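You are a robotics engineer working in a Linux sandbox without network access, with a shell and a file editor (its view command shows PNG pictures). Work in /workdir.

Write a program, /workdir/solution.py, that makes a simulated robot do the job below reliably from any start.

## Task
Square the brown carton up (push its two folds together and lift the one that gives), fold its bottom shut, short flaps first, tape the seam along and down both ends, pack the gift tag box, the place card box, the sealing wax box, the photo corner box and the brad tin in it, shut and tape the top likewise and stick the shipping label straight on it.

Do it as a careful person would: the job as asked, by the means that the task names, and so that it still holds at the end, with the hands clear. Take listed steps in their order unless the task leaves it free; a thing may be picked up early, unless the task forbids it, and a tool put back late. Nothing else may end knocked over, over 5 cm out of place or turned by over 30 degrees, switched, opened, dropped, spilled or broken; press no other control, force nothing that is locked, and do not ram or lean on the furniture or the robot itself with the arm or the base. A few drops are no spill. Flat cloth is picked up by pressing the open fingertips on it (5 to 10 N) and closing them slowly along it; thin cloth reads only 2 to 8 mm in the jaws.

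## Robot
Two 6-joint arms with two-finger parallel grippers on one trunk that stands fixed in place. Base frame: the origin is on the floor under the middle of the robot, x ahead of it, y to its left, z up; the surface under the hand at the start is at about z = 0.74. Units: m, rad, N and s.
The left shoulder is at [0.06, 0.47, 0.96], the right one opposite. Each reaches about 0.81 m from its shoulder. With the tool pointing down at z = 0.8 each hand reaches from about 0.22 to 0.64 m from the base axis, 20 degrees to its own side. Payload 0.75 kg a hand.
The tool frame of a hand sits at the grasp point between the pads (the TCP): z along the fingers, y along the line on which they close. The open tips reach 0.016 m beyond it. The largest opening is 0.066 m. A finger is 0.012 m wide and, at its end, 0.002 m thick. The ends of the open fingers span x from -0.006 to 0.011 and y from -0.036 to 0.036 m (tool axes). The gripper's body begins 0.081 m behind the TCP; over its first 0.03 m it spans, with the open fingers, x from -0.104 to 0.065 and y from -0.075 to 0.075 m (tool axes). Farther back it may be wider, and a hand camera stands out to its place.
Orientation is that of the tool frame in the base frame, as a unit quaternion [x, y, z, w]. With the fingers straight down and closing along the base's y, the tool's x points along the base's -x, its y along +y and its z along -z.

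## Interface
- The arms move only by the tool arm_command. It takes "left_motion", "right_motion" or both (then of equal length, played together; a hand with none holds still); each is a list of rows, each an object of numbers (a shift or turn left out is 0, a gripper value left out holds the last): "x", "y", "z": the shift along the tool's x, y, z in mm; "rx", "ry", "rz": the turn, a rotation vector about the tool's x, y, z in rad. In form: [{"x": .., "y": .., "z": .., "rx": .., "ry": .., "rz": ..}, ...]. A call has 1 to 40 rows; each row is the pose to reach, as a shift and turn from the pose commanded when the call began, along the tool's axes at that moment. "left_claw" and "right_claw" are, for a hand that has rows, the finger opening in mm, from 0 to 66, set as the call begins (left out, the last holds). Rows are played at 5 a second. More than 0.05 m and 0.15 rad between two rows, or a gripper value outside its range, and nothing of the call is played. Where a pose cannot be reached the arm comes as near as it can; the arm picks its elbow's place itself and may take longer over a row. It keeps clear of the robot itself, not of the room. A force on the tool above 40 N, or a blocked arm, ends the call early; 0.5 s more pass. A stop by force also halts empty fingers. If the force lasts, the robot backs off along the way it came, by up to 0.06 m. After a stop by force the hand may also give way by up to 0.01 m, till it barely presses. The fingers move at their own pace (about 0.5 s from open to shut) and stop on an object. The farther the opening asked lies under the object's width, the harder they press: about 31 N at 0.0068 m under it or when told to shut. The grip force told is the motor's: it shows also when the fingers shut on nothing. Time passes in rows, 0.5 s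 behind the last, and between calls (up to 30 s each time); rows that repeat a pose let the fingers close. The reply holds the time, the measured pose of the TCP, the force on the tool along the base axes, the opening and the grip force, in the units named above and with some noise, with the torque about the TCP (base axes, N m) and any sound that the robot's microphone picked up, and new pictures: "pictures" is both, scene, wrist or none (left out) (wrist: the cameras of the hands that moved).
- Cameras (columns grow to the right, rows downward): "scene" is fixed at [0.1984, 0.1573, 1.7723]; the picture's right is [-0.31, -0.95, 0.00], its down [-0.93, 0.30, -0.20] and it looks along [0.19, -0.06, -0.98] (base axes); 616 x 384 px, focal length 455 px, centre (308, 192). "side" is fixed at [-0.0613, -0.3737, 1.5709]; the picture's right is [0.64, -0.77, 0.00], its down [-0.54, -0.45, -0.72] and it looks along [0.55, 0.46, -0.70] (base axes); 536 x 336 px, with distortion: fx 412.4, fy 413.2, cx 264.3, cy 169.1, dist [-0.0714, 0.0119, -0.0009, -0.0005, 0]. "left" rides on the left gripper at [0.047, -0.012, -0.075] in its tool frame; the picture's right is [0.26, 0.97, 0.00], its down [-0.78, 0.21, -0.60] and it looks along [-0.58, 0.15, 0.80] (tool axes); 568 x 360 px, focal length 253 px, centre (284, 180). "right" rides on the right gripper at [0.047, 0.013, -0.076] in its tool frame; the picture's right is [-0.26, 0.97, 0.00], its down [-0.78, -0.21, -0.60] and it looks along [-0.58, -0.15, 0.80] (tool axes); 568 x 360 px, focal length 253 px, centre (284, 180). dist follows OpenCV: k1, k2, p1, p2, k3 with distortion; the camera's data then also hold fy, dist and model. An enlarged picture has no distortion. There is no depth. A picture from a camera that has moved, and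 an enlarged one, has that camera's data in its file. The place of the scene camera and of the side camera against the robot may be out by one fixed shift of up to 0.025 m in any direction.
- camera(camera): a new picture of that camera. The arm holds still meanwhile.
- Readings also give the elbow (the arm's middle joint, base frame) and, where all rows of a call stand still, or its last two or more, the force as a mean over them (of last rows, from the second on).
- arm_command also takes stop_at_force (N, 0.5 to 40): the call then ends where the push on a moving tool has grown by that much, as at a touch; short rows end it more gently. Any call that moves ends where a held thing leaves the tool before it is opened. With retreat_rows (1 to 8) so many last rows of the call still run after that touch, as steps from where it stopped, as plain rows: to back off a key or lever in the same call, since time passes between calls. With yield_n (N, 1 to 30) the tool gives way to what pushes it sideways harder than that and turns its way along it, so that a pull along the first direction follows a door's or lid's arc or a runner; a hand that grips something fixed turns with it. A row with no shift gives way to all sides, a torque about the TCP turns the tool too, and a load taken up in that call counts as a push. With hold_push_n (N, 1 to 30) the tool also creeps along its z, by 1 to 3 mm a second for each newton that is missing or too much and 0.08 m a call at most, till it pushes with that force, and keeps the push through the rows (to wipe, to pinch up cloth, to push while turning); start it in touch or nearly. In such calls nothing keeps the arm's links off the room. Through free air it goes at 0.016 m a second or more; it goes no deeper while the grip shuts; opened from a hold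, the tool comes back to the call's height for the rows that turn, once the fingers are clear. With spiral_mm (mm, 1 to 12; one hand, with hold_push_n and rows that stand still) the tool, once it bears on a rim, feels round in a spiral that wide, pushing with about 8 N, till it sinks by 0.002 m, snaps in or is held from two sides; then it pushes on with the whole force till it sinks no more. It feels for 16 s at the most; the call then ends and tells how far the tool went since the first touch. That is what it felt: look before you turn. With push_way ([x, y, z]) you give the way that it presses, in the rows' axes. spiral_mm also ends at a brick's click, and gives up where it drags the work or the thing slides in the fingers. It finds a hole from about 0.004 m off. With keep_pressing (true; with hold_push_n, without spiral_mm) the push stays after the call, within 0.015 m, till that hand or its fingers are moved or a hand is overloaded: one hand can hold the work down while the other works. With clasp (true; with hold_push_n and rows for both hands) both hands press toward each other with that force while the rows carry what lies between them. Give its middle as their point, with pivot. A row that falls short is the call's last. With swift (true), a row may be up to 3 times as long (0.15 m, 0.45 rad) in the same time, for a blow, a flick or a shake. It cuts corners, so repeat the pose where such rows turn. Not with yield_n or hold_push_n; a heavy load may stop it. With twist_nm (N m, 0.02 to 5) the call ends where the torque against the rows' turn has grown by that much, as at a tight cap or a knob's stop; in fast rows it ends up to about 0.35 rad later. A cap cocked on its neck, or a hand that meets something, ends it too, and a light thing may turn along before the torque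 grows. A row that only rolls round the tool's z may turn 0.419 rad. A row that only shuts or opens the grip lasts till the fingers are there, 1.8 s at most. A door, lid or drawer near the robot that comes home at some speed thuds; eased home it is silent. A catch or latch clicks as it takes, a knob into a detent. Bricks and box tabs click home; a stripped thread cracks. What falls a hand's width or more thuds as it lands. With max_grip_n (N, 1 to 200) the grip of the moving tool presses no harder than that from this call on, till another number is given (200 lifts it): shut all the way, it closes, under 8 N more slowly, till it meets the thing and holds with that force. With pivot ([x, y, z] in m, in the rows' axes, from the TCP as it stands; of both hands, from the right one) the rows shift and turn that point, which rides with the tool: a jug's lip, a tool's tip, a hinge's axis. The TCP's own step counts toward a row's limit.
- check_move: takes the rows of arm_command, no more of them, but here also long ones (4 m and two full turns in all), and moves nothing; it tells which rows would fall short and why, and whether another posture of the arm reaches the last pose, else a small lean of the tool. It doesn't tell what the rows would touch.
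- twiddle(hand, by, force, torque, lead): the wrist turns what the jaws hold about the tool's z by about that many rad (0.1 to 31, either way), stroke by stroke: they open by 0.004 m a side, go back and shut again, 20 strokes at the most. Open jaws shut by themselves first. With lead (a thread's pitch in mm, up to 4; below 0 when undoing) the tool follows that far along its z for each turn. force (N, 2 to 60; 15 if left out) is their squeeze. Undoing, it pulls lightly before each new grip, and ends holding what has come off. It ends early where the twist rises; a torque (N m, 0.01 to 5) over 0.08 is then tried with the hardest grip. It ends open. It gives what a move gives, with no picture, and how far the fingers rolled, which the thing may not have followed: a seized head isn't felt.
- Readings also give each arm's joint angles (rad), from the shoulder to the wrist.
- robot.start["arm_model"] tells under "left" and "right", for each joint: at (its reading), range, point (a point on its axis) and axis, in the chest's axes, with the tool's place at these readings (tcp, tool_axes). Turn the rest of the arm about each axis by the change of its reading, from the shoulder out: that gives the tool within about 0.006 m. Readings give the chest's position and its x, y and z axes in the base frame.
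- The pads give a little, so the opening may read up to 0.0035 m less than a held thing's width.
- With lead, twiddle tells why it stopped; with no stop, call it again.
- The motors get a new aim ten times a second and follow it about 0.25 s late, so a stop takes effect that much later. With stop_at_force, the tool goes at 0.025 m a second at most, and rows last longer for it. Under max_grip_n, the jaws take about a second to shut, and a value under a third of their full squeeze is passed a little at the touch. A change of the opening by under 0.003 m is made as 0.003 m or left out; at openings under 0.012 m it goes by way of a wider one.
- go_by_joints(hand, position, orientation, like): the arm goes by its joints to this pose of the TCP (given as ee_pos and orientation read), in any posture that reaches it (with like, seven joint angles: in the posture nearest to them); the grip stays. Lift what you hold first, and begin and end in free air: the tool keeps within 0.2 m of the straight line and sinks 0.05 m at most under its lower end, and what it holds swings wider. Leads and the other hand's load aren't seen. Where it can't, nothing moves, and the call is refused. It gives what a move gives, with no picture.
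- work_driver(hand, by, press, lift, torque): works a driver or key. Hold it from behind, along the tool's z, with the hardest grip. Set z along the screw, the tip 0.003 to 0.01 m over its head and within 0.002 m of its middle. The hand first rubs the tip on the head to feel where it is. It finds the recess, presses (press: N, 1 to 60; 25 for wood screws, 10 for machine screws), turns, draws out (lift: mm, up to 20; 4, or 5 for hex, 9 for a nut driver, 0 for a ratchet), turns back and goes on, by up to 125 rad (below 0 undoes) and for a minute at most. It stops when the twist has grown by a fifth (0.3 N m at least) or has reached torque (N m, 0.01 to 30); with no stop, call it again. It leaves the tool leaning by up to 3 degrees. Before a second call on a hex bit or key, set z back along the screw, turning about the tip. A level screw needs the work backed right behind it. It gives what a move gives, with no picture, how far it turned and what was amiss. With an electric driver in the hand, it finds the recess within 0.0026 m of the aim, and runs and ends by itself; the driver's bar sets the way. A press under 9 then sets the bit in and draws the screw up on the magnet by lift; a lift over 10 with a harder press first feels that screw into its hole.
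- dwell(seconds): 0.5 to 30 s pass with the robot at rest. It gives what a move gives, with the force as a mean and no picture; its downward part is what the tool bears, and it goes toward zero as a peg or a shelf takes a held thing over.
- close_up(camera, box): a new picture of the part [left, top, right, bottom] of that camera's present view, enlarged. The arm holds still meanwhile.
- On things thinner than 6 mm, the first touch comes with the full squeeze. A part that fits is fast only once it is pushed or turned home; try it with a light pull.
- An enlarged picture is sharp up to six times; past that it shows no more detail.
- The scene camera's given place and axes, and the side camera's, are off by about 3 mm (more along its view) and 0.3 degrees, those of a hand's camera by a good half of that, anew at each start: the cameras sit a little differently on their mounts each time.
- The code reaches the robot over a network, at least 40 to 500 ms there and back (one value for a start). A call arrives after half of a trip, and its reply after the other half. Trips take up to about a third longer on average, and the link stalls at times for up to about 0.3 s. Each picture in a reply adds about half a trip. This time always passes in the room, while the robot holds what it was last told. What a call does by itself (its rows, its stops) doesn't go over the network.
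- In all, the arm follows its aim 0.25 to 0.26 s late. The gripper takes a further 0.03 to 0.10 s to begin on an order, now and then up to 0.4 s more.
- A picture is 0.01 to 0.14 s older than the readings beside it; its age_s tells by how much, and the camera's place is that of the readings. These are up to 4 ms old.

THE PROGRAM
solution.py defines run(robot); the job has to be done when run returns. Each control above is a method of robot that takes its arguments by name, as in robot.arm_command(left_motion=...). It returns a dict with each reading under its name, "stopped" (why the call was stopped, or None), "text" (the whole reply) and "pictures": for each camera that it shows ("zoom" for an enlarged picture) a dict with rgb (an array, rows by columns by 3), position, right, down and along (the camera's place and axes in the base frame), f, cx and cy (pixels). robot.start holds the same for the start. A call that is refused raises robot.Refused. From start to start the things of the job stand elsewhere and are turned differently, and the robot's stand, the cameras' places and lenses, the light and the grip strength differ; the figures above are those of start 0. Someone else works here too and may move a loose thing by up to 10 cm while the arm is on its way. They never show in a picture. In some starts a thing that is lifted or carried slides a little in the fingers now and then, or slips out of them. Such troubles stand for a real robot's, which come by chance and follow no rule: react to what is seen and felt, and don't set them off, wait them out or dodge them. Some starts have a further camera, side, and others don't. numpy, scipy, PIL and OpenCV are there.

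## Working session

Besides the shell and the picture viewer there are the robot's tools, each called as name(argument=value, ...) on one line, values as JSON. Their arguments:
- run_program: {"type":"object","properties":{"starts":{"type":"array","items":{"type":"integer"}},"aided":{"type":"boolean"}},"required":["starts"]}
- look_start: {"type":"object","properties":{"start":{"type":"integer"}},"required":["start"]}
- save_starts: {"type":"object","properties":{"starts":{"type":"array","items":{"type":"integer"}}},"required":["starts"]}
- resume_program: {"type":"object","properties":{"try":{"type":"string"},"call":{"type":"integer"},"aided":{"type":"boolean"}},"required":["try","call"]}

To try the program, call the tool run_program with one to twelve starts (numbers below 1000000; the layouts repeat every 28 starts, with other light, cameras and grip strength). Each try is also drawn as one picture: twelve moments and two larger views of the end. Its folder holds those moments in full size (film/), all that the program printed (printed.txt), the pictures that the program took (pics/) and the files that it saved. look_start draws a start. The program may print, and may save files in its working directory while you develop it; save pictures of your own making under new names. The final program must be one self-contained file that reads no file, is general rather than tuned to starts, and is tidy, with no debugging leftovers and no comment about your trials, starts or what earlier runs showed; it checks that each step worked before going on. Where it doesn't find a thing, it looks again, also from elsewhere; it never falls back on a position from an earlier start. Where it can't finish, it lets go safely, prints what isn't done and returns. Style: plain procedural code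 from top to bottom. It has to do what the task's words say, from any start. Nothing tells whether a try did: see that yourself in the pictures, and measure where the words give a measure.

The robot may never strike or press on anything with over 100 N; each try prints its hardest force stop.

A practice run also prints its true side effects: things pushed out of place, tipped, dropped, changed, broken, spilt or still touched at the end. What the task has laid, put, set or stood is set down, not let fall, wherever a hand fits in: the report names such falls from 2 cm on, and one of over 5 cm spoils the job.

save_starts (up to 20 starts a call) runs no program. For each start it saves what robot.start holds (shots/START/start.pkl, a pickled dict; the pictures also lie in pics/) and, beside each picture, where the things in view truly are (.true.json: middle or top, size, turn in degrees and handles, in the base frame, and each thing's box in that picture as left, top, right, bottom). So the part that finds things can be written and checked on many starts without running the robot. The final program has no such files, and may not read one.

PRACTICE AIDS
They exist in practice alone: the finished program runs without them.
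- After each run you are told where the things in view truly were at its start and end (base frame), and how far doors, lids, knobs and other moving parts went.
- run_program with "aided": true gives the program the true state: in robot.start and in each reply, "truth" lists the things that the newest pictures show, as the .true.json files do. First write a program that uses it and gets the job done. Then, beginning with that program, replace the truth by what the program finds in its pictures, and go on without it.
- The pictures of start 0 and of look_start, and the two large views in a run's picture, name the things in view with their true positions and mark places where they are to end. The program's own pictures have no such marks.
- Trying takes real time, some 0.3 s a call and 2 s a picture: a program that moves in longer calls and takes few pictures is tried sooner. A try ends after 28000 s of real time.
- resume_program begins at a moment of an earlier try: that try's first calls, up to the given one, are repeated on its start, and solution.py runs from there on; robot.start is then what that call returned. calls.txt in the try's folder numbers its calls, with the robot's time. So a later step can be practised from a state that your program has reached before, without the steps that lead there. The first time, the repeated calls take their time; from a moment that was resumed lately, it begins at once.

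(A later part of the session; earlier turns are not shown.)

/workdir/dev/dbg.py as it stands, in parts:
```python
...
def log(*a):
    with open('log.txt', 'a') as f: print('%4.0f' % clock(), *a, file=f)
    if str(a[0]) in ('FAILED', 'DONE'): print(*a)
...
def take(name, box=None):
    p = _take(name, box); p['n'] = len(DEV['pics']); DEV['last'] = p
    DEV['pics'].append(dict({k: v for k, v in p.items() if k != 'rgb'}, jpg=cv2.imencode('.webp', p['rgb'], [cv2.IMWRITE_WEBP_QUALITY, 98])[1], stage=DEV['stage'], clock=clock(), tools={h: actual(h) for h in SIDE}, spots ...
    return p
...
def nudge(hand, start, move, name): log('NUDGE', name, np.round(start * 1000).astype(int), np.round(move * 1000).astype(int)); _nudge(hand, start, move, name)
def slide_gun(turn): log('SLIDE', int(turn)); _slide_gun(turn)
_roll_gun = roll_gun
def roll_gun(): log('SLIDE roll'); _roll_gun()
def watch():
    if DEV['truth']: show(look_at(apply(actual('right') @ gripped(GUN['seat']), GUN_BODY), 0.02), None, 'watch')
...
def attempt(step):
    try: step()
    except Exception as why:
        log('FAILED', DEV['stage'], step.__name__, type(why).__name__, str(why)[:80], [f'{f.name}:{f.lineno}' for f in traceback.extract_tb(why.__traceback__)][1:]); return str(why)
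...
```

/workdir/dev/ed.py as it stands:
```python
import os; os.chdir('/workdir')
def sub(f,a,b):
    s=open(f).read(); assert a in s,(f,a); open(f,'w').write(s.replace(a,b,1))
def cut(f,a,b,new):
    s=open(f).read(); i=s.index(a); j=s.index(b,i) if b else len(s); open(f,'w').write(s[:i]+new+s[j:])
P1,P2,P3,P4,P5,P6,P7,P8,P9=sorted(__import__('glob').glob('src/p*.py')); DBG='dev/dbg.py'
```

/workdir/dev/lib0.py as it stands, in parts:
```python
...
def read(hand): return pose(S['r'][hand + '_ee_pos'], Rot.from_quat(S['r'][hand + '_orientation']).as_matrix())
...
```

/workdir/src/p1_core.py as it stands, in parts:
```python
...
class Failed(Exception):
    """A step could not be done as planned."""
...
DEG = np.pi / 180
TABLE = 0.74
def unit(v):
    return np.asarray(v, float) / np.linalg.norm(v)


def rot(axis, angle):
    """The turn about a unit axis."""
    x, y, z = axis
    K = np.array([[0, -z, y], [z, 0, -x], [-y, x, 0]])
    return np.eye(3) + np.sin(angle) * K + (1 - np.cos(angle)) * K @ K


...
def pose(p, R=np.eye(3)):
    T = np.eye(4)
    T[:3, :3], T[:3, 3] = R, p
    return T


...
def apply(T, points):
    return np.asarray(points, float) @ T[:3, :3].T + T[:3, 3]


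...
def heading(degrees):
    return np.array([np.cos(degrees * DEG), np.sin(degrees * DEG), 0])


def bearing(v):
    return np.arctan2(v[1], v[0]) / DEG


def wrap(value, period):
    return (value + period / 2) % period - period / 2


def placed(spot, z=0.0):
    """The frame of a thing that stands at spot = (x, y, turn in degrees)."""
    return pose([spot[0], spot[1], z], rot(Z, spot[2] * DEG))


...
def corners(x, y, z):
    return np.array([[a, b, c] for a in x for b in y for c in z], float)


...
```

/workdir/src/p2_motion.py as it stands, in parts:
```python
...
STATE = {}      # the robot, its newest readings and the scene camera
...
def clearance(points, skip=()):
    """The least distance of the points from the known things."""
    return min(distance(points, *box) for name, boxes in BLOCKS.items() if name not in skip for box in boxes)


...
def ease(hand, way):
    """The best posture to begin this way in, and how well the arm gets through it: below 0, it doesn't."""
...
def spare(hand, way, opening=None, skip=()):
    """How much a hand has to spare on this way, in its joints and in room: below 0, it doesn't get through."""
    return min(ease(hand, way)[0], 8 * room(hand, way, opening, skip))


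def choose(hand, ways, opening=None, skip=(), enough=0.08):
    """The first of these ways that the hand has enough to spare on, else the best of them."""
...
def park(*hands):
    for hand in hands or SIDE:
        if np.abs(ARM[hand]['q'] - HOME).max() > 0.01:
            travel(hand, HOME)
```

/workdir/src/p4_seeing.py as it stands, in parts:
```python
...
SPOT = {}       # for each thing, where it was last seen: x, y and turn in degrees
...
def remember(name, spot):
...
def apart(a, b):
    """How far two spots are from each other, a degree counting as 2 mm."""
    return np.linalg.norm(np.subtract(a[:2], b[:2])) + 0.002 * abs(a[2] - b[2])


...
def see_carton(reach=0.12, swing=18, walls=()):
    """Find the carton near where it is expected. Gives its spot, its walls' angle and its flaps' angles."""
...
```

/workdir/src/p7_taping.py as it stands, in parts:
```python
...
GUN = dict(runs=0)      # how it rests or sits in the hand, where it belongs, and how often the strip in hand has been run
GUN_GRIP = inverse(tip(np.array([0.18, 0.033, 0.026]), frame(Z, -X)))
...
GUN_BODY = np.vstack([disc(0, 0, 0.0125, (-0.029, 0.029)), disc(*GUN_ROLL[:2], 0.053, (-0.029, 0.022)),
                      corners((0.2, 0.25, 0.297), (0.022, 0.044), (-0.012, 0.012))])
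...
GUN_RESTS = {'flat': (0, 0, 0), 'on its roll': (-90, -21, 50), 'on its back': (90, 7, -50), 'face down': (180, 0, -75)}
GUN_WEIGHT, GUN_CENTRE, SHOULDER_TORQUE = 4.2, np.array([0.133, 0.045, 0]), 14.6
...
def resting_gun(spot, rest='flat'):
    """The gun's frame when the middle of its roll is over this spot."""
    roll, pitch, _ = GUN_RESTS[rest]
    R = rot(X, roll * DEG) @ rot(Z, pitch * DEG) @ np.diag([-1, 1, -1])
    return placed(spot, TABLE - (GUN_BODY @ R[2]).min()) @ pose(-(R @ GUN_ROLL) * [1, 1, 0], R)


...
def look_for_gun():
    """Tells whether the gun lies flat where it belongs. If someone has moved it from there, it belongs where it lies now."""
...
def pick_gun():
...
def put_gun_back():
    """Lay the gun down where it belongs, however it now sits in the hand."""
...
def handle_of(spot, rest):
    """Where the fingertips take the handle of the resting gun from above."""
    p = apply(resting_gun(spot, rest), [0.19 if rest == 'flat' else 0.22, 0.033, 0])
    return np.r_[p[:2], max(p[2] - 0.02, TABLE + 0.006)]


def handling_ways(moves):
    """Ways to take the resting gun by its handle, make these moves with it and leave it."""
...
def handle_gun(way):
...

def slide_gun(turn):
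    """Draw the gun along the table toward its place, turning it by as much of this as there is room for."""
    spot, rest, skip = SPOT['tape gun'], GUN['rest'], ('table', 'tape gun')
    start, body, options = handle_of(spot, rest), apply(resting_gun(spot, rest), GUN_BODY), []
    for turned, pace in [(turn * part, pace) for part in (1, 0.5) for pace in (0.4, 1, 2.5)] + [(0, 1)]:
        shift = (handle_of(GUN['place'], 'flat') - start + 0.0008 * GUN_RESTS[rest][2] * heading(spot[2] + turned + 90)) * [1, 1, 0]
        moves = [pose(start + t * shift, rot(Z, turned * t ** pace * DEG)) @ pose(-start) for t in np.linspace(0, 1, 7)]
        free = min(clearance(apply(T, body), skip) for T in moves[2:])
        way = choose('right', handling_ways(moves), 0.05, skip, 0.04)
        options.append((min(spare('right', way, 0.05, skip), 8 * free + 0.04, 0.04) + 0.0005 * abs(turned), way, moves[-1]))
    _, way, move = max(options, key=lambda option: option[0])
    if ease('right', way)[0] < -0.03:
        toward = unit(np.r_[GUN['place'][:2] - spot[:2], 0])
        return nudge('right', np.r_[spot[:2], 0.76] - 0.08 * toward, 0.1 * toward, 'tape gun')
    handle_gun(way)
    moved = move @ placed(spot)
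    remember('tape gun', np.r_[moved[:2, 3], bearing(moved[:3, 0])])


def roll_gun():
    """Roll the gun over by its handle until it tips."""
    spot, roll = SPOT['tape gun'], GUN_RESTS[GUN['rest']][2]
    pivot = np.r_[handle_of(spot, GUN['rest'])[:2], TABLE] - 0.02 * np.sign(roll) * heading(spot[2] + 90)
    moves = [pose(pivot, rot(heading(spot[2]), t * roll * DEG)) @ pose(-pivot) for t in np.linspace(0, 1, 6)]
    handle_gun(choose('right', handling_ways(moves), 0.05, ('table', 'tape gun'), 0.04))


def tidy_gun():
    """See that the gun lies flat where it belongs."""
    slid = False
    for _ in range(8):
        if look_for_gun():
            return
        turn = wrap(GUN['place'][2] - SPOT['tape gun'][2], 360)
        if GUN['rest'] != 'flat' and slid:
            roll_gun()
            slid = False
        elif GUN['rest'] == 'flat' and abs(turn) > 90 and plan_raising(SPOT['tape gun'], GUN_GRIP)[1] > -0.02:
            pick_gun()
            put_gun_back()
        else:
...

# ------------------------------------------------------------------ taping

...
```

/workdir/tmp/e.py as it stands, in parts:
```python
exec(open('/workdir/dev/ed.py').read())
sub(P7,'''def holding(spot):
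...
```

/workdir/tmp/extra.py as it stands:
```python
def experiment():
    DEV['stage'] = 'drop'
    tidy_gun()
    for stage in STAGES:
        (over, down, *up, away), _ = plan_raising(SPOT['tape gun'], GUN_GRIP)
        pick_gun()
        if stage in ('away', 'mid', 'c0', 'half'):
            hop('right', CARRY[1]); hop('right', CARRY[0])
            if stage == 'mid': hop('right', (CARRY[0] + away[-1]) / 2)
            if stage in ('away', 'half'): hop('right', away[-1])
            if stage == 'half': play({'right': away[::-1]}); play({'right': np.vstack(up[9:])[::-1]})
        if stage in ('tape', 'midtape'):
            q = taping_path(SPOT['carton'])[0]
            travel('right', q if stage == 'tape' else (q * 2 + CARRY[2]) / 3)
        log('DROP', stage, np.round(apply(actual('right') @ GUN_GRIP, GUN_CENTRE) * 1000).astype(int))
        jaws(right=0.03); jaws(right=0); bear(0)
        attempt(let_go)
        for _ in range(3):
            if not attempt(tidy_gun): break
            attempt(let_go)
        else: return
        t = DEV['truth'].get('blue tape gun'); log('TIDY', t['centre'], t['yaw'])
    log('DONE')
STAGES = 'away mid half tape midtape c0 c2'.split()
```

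```bash
cd /workdir; python3 - <<'E'
exec(open('/workdir/dev/ed.py').read())
cut(P7,"def slide_gun(turn):","# ------------------------------------------------------------------ taping",'''def slide_gun(turn):
    """Draw the gun along the table toward its place and turn it by this much, or as far as there is room for."""
    spot, rest, skip = SPOT['tape gun'], GUN['rest'], ('table', 'tape gun')
    start, body, options = handle_of(spot, rest), apply(resting_gun(spot, rest), GUN_BODY), []
    shift = (handle_of(GUN['place'], 'flat') - start) * [1, 1, 0]
    for drawn, turned, pace in corners((1, 0.6, 0.3), (turn, turn / 2, 0), (0.5, 2)):
        moves = [pose(start + t * drawn * shift, rot(Z, turned * t ** pace * DEG)) @ pose(-start) for t in np.linspace(0, 1, 7)]
        free = min(clearance(apply(T, body), skip) for T in moves[2:])
        way = choose('right', handling_ways(moves), 0.05, skip)
        options.append((min(spare('right', way, 0.05, skip), 5 * free, 0.1) + 0.04 * drawn + 0.0004 * abs(turned), way, moves[-1]))
    _, way, move = max(options, key=lambda option: option[0])
    if ease('right', way)[0] < -0.03:
        toward = unit(np.r_[GUN['place'][:2] - spot[:2], 0])
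        return nudge('right', np.r_[spot[:2], 0.76] - 0.08 * toward, 0.1 * toward, 'tape gun')
    handle_gun(way)
    moved = move @ placed(spot)
    remember('tape gun', np.r_[moved[:2, 3], bearing(moved[:3, 0])])


def tipping_way():
    """The way to roll the gun over by its handle until it tips, and what there is to spare for the hand and where the gun lands."""
    spot, roll, skip = SPOT['tape gun'], GUN_RESTS[GUN['rest']][2], ('table', 'tape gun')
    pivot = np.r_[handle_of(spot, GUN['rest'])[:2], TABLE] - 0.02 * np.sign(roll) * heading(spot[2] + 90)
    *moves, landing = (pose(pivot, rot(heading(spot[2]), angle * DEG)) @ pose(-pivot) for angle in [*np.linspace(0, roll, 6), 90 * np.sign(roll)])
    way, landed = choose('right', handling_ways(moves), 0.05, skip), landing @ resting_gun(spot, GUN['rest'])
    return way, min(spare('right', way, 0.05, skip), 5 * clearance(apply(landed, GUN_BODY), skip),
                    apply(landed, GUN_CENTRE)[0] - STATE['mat'][0] + 0.22)


def tidy_gun():
    """See that the gun lies flat where it belongs."""
    slides = 0
    for _ in range(9):
        if look_for_gun():
            return
        see_carton()
        turn, least = wrap(GUN['place'][2] - SPOT['tape gun'][2], 360), 0.01 - 0.04 * slides
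        if GUN['rest'] != 'flat' and tipping_way()[1] > least:
            handle_gun(tipping_way()[0])
            slides = 0
        elif GUN['rest'] == 'flat' and abs(turn) > 40 and plan_raising(SPOT['tape gun'], GUN_GRIP)[1] > least:
            pick_gun()
            put_gun_back()
        else:
            slide_gun(np.clip(turn, -60, 60))
            slides += 1
    raise Failed('the tape gun could not be put back')


''')
s=open(DBG).read()
s=s.replace("""_roll_gun = roll_gun
def roll_gun(): log('SLIDE roll'); _roll_gun()
""","""_tipping_way, _plan_raising = tipping_way, plan_raising
def tipping_way(): r = _tipping_way(); log('SLIDE tipping %.2f' % r[1]); return r
def plan_raising(spot, grip):
    r = _plan_raising(spot, grip)
    if apart(spot, GUN['place']) > 0.06 or r[1] < 0: log('SLIDE raising %.2f' % r[1], np.round(spot * [1000, 1000, 1]).astype(int))
    return r
""")
open(DBG,'w').write(s)
s=open('/workdir/tmp/extra.py').read()
s=s.replace("        pick_gun()\n","        if attempt(pick_gun): attempt(let_go); attempt(tidy_gun); continue\n").replace("    log('DONE')","    log('DONE'); park(); take('scene')")
open('/workdir/tmp/extra.py','w').write(s)
E
sed -i 's/{print substr($0,1,150)}/{if ($0 != last) print substr($0,1,150); last=$0}/' lq; ./mk
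```

```text
(no output)
```

resume_program(try="128_start56", call=188, aided=true)

```text
start 56: the program ran to its end; ended at 877 s after 302 calls; force stops 0; side effects: none; picture: runs/132_start56/film.png
truly, at the start (base frame, m): gift tag box middle [0.537, 0.411, 0.759], turned -97.0 degrees; brown carton inside top [0.349, 0.089, 0.818], turned -76.0 degrees; place card box middle [0.531, 0.321, 0.76], turned -91.0 degrees; sealing wax box middle [0.402, 0.42, 0.757], turned -91.0 degrees; photo corner box middle [0.421, 0.329, 0.758], turned -97.0 degrees; brad tin middle [0.341, 0.334, 0.756], turned -94.0 degrees; shipping label middle [0.472, -0.36, 0.815], turned -111.0 degrees; order tray middle [0.449, 0.372, 0.745], turned -94.0 degrees; brown carton back bottom flap middle [0.344, -0.067, 0.751], turned to 0.0 degrees (shut 90.0, open 0.0); brown carton front bottom flap middle [0.306, 0.078, 0.742], turned to 0.0 degrees (shut 90.0, open 0.0); brown carton back wall middle [0.427, -0.046, 0.751], turned to 178.0 degrees (shut 90.0, open 0.0); brown carton left bottom flap middle [0.301, 0.113, 0.748], turned to 0.0 degrees (shut 90.0, open 0.0); brown carton left wall middle [0.381, 0.134, 0.748], turned to 2.0 degrees (shut 90.0, open 0.0); brown carton back top flap middle [0.511, -0.024, 0.751], turned to 0.0 degrees (shut 90.0, open 0.0); brown carton front top flap middle [0.474, 0.121, 0.742], turned to 0.0 degrees (shut 90.0, open 0.0); blue tape gun middle [0.456, -0.211, 0.769], turned -1.0 degrees
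truly, at the end (base frame, m): brown carton middle [0.293, -0.039, 0.864], turned -48.0 degrees; gift tag box middle [0.537, 0.411, 0.759], turned -97.0 degrees; brown carton inside top [0.35, 0.012, 0.906], turned -48.0 degrees; place card box middle [0.531, 0.321, 0.76], turned -91.0 degrees; sealing wax box middle [0.402, 0.42, 0.757], turned -91.0 degrees; photo corner box middle [0.421, 0.329, 0.758], turned -97.0 degrees; brad tin middle [0.341, 0.334, 0.756], turned -94.0 degrees; shipping label middle [0.472, -0.36, 0.815], turned -111.0 degrees
truly, parts that move: brown carton back bottom flap turns from 90 (shut) to 0 (open) degrees: 0 at the start, 0 to 46.1 on the way, 45.9 at the end; brown carton front bottom flap turns from 90 (shut) to 0 (open) degrees: 0 at the start, 0 to 46.1 on the way, 45.9 at the end; brown carton back wall turns from 90 (shut) to 0 (open) degrees: 178 at the start, 92.6 to 178 on the way, 92.6 at the end; brown carton left bottom flap turns from 90 (shut) to 0 (open) degrees: 0 at the start, 0 to 94.8 on the way, 94.8 at the end; brown carton left wall turns from 90 (shut) to 0 (open) degrees: 2 at the start, 2 to 87.4 on the way, 87.4 at the end; brown carton back top flap turns from 90 (shut) to 0 (open) degrees: 0 at the start, 0 to 0 on the way, 0 at the end; brown carton front top flap turns from 90 (shut) to 0 (open) degrees: 0 at the start, 0 to 1.1 on the way, 1.1 at the end; brown carton right wall turns from 90 (shut) to 0 (open) degrees: 87.4 at the start, 87.4 to 87.4 on the way, 87.4 at the end
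FAILED drop tidy_gun Failed the tape gun has slid in the hand ['tidy_gun:1938', 'pick_gun:1833', 'check_grip:1757']
FAILED drop tidy_gun Failed the right arm found no way ['tidy_gun:1941', 'slide_gun:2425', 'slide_gun:1911', 'handle_gun:1885', 'approach:497', 'travel:377', 'hop:346', 'hop:346', 'hop:346', 'hop:344', 'play:2401', 'play:403', 'carry_on:420', 'hop:343']
FAILED drop tidy_gun Failed the right arm found no way ['tidy_gun:1941', 'slide_gun:2425', 'slide_gun:1911', 'handle_gun:1885', 'approach:497', 'travel:377', 'hop:346', 'hop:346', 'hop:346', 'hop:344', 'play:2401', 'play:403', 'carry_on:420', 'hop:343']
FAILED drop tidy_gun Failed the right arm found no way ['tidy_gun:1941', 'slide_gun:2425', 'slide_gun:1911', 'handle_gun:1885', 'approach:497', 'travel:377', 'hop:346', 'hop:346', 'hop:346', 'hop:344', 'play:2401', 'play:403', 'carry_on:420', 'hop:343']
```

```bash
cd /workdir; ./lq 132_start56 | head -70
```

```text
 397 DROP away [ 375 -232 952]
419 [10, 11] flat -1564 [ 345 -343 -84] | on its roll 9991 [ 305 -338 -88] | on its back 7764 [ 313 -341 -85] | face down 525 [ 281 -361 -88]
 419 SLIDE tipping -0.28
 419 SLIDE 60
458 [16, 17] flat -3422 [ 407 -345 -81] | on its roll 10022 [ 367 -341 -88] | on its back 7126 [ 369 -342 -88] | face down 2298 [ 410 -386 -62]
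 458 SLIDE tipping -0.17
 458 SLIDE 60
496 [22, 23] flat -4799 [ 421 -343 -80] | on its roll 8767 [ 375 -341 -89] | on its back 5422 [ 377 -343 -89] | face down 1825 [ 425 -397 -60]
 496 SLIDE tipping -0.17
 496 SLIDE 60
535 [28, 29] flat -5675 [ 425 -343 -80] | on its roll 8072 [ 377 -341 -91] | on its back 4298 [ 382 -342 -90] | face down 1533 [ 435 -416 -60]
 535 SLIDE tipping -0.15
 535 SLIDE 60
572 [34, 35] flat -6350 [ 369 -344 -183] | on its roll 7212 [ 378 -340 -93] | on its back 3482 [ 380 -341 -93] | face down 1243 [ 432 -416 -63]
 572 SLIDE tipping -0.17
 572 SLIDE 60
612 [40, 41] flat -6237 [ 371 -342 -183] | on its roll 6614 [ 379 -340 -94] | on its back 2632 [ 384 -347 -94] | face down 988 [ 434 -421 -63]
 612 SLIDE tipping -0.17
 642 SLIDE raising 0.17 [ 309 -335 -117]
 667 FAILED drop tidy_gun Failed the tape gun has slid in the hand ['tidy_gun:1938', 'pick_gun:1833', 'check_grip:1757']
 669 SLIDE raising -0.07 [ 487 -204 -2]
 695 TIDY [0.461, -0.211, 0.769] -2.0
 737 DROP mid [ 480 -174 1059]
 738 heard: thud
758 [63, 64] flat -2422 [ 606 -192 -91] | on its roll -1871 [ 547 -183 -102] | on its back -4588 [ 588 -239 -208] | face down 6128 [ 608 -191 -70]
 758 SLIDE tipping -1.83
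 758 SLIDE 60
 758 NUDGE tape gun [ 688 -183 760] [-99 -10 0]
792 [69, 70] flat 0 [ -29 -448 101] | on its roll 133 [ 156 -280 74] | on its back 307 [ 179 -280 74] | face down 3 [ 168 -287 51]
 792 SLIDE tipping -0.64
 792 SLIDE -60
 792 REFUSED go_by_joints right it found no way there; nothing moved [-0.86 -0.28 1.99 0.03 1.23 0.03] [ 0.76 -0.57 0. 2.83 0.02 0.84 -0.48]
 798 REFUSED go_by_joints right it found no way there; nothing moved [-0.05 -0.42 2.41 0.02 1.04 -0.22] [ 0.76 -0.57 0. 2.83 0.02 0.84 -0.49]
 800 REFUSED go_by_joints right it found no way there; nothing moved [ 0.36 -0.49 2.62 0.02 0.94 -0.35] [ 0.76 -0.57 0. 2.83 0.02 0.84 -0.49]
 802 REFUSED go_by_joints right it found no way there; nothing moved [ 0.55 -0.52 2.72 0.02 0.9 -0.42] [ 0.76 -0.57 0. 2.83 0.02 0.84 -0.49]
 804 SHORT right hand out of reach, approached as far as the arm can: row 4 (row 4: the arm would meet the robot's body; 
 804 REFUSED go_by_joints right it found no way there; nothing moved [ 0.71 -0.55 2.8 0.03 0.85 -0.47] [ 0.76 -0.57 0. 2.83 0.03 0.84 -0.49]
 804 FAILED drop tidy_gun Failed the right arm found no way ['tidy_gun:1941', 'slide_gun:2425', 'slide_gun:1911', 'handle_gun:1885', 'approach:497', '
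825 [75, 76] flat 0 [ 59 -424 92] | on its roll 133 [ 162 -278 78] | on its back 314 [ 179 -280 74] | face down -1 [ 173 -294 76]
 825 SLIDE tipping -0.64
 825 SLIDE -60
 825 REFUSED go_by_joints right it found no way there; nothing moved [-0.86 -0.28 1.99 0.03 1.23 0.03] [ 0.76 -0.57 0. 2.83 0.03 0.84 -0.49]
 832 REFUSED go_by_joints right it found no way there; nothing moved [-0.05 -0.42 2.4 0.03 1.04 -0.23] [ 0.76 -0.57 0. 2.83 0.03 0.84 -0.49]
 833 REFUSED go_by_joints right it found no way there; nothing moved [ 0.35 -0.49 2.61 0.03 0.94 -0.35] [ 0.76 -0.57 0. 2.83 0.03 0.84 -0.49]
 835 REFUSED go_by_joints right it found no way there; nothing moved [ 0.55 -0.52 2.72 0.03 0.89 -0.42] [ 0.76 -0.57 0. 2.83 0.03 0.84 -0.49]
 837 SHORT right hand out of reach, approached as far as the arm can: row 4 (row 4: the arm would meet the robot's body; 
 837 REFUSED go_by_joints right it found no way there; nothing moved [ 0.73 -0.56 2.8 0.02 0.85 -0.45] [ 0.76 -0.56 0. 2.83 0.03 0.84 -0.49]
 837 FAILED drop tidy_gun Failed the right arm found no way ['tidy_gun:1941', 'slide_gun:2425', 'slide_gun:1911', 'handle_gun:1885', 'approach:497', '
858 [81, 82] flat 0 [ -13 -464 121] | on its roll 130 [ 163 -284 79] | on its back 301 [ 177 -280 72] | face down 14 [ 175 -294 62]
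 858 SLIDE tipping -0.64
 858 SLIDE -60
 858 REFUSED go_by_joints right it found no way there; nothing moved [-0.86 -0.28 1.98 0.03 1.23 0.03] [ 0.79 -0.58 0. 2.83 0.03 0.85 -0.44]
 865 REFUSED go_by_joints right it found no way there; nothing moved [-0.04 -0.43 2.41 0.03 1.04 -0.2 ] [ 0.79 -0.58 0. 2.83 0.03 0.85 -0.44]
 867 REFUSED go_by_joints right it found no way there; nothing moved [ 0.37 -0.49 2.62 0.03 0.94 -0.31] [ 0.79 -0.58 0. 2.83 0.03 0.85 -0.44]
 868 REFUSED go_by_joints right it found no way there; nothing moved [ 0.58 -0.53 2.72 0.03 0.9 -0.38] [ 0.79 -0.58 0. 2.83 0.03 0.85 -0.44]
 870 SHORT right hand out of reach, approached as far as the arm can: row 4 (row 4: the arm would meet the robot's body; 
 870 REFUSED go_by_joints right it found no way there; nothing moved [ 0.75 -0.57 2.8 0.03 0.86 -0.42] [ 0.79 -0.57 0. 2.83 0.03 0.85 -0.44]
 870 FAILED drop tidy_gun Failed the right arm found no way ['tidy_gun:1941', 'slide_gun:2425', 'slide_gun:1911', 'handle_gun:1885', 'approach:497', '
```

```bash
cd /workdir && ls && wc -l src/*.py && cat tmp/extra.py | head -80
```

```text
__pycache__
dev
lg
lq
mc
mk
pics
runs
sh
shots
sm
solution.py
src
src_bak_128
start0
tmp
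   195 src/p1_core.py
   353 src/p2_motion.py
   280 src/p3_camera.py
   327 src/p4_seeing.py
   329 src/p5_carton.py
    88 src/p6_flaps.py
   483 src/p7_taping.py
   244 src/p8_packing.py
    52 src/p9_run.py
  2351 total
def experiment():
    DEV['stage'] = 'drop'
    tidy_gun()
    for stage in STAGES:
        (over, down, *up, away), _ = plan_raising(SPOT['tape gun'], GUN_GRIP)
        if attempt(pick_gun): attempt(let_go); attempt(tidy_gun); continue
        if stage in ('away', 'mid', 'c0', 'half'):
            hop('right', CARRY[1]); hop('right', CARRY[0])
            if stage == 'mid': hop('right', (CARRY[0] + away[-1]) / 2)
            if stage in ('away', 'half'): hop('right', away[-1])
            if stage == 'half': play({'right': away[::-1]}); play({'right': np.vstack(up[9:])[::-1]})
        if stage in ('tape', 'midtape'):
            q = taping_path(SPOT['carton'])[0]
            travel('right', q if stage == 'tape' else (q * 2 + CARRY[2]) / 3)
        log('DROP', stage, np.round(apply(actual('right') @ GUN_GRIP, GUN_CENTRE) * 1000).astype(int))
        jaws(right=0.03); jaws(right=0); bear(0)
        attempt(let_go)
        for _ in range(3):
            if not attempt(tidy_gun): break
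            attempt(let_go)
        else: return
        t = DEV['truth'].get('blue tape gun'); log('TIDY', t['centre'], t['yaw'])
    log('DONE'); park(); take('scene')
STAGES = 'away mid half tape midtape c0 c2'.split()
```

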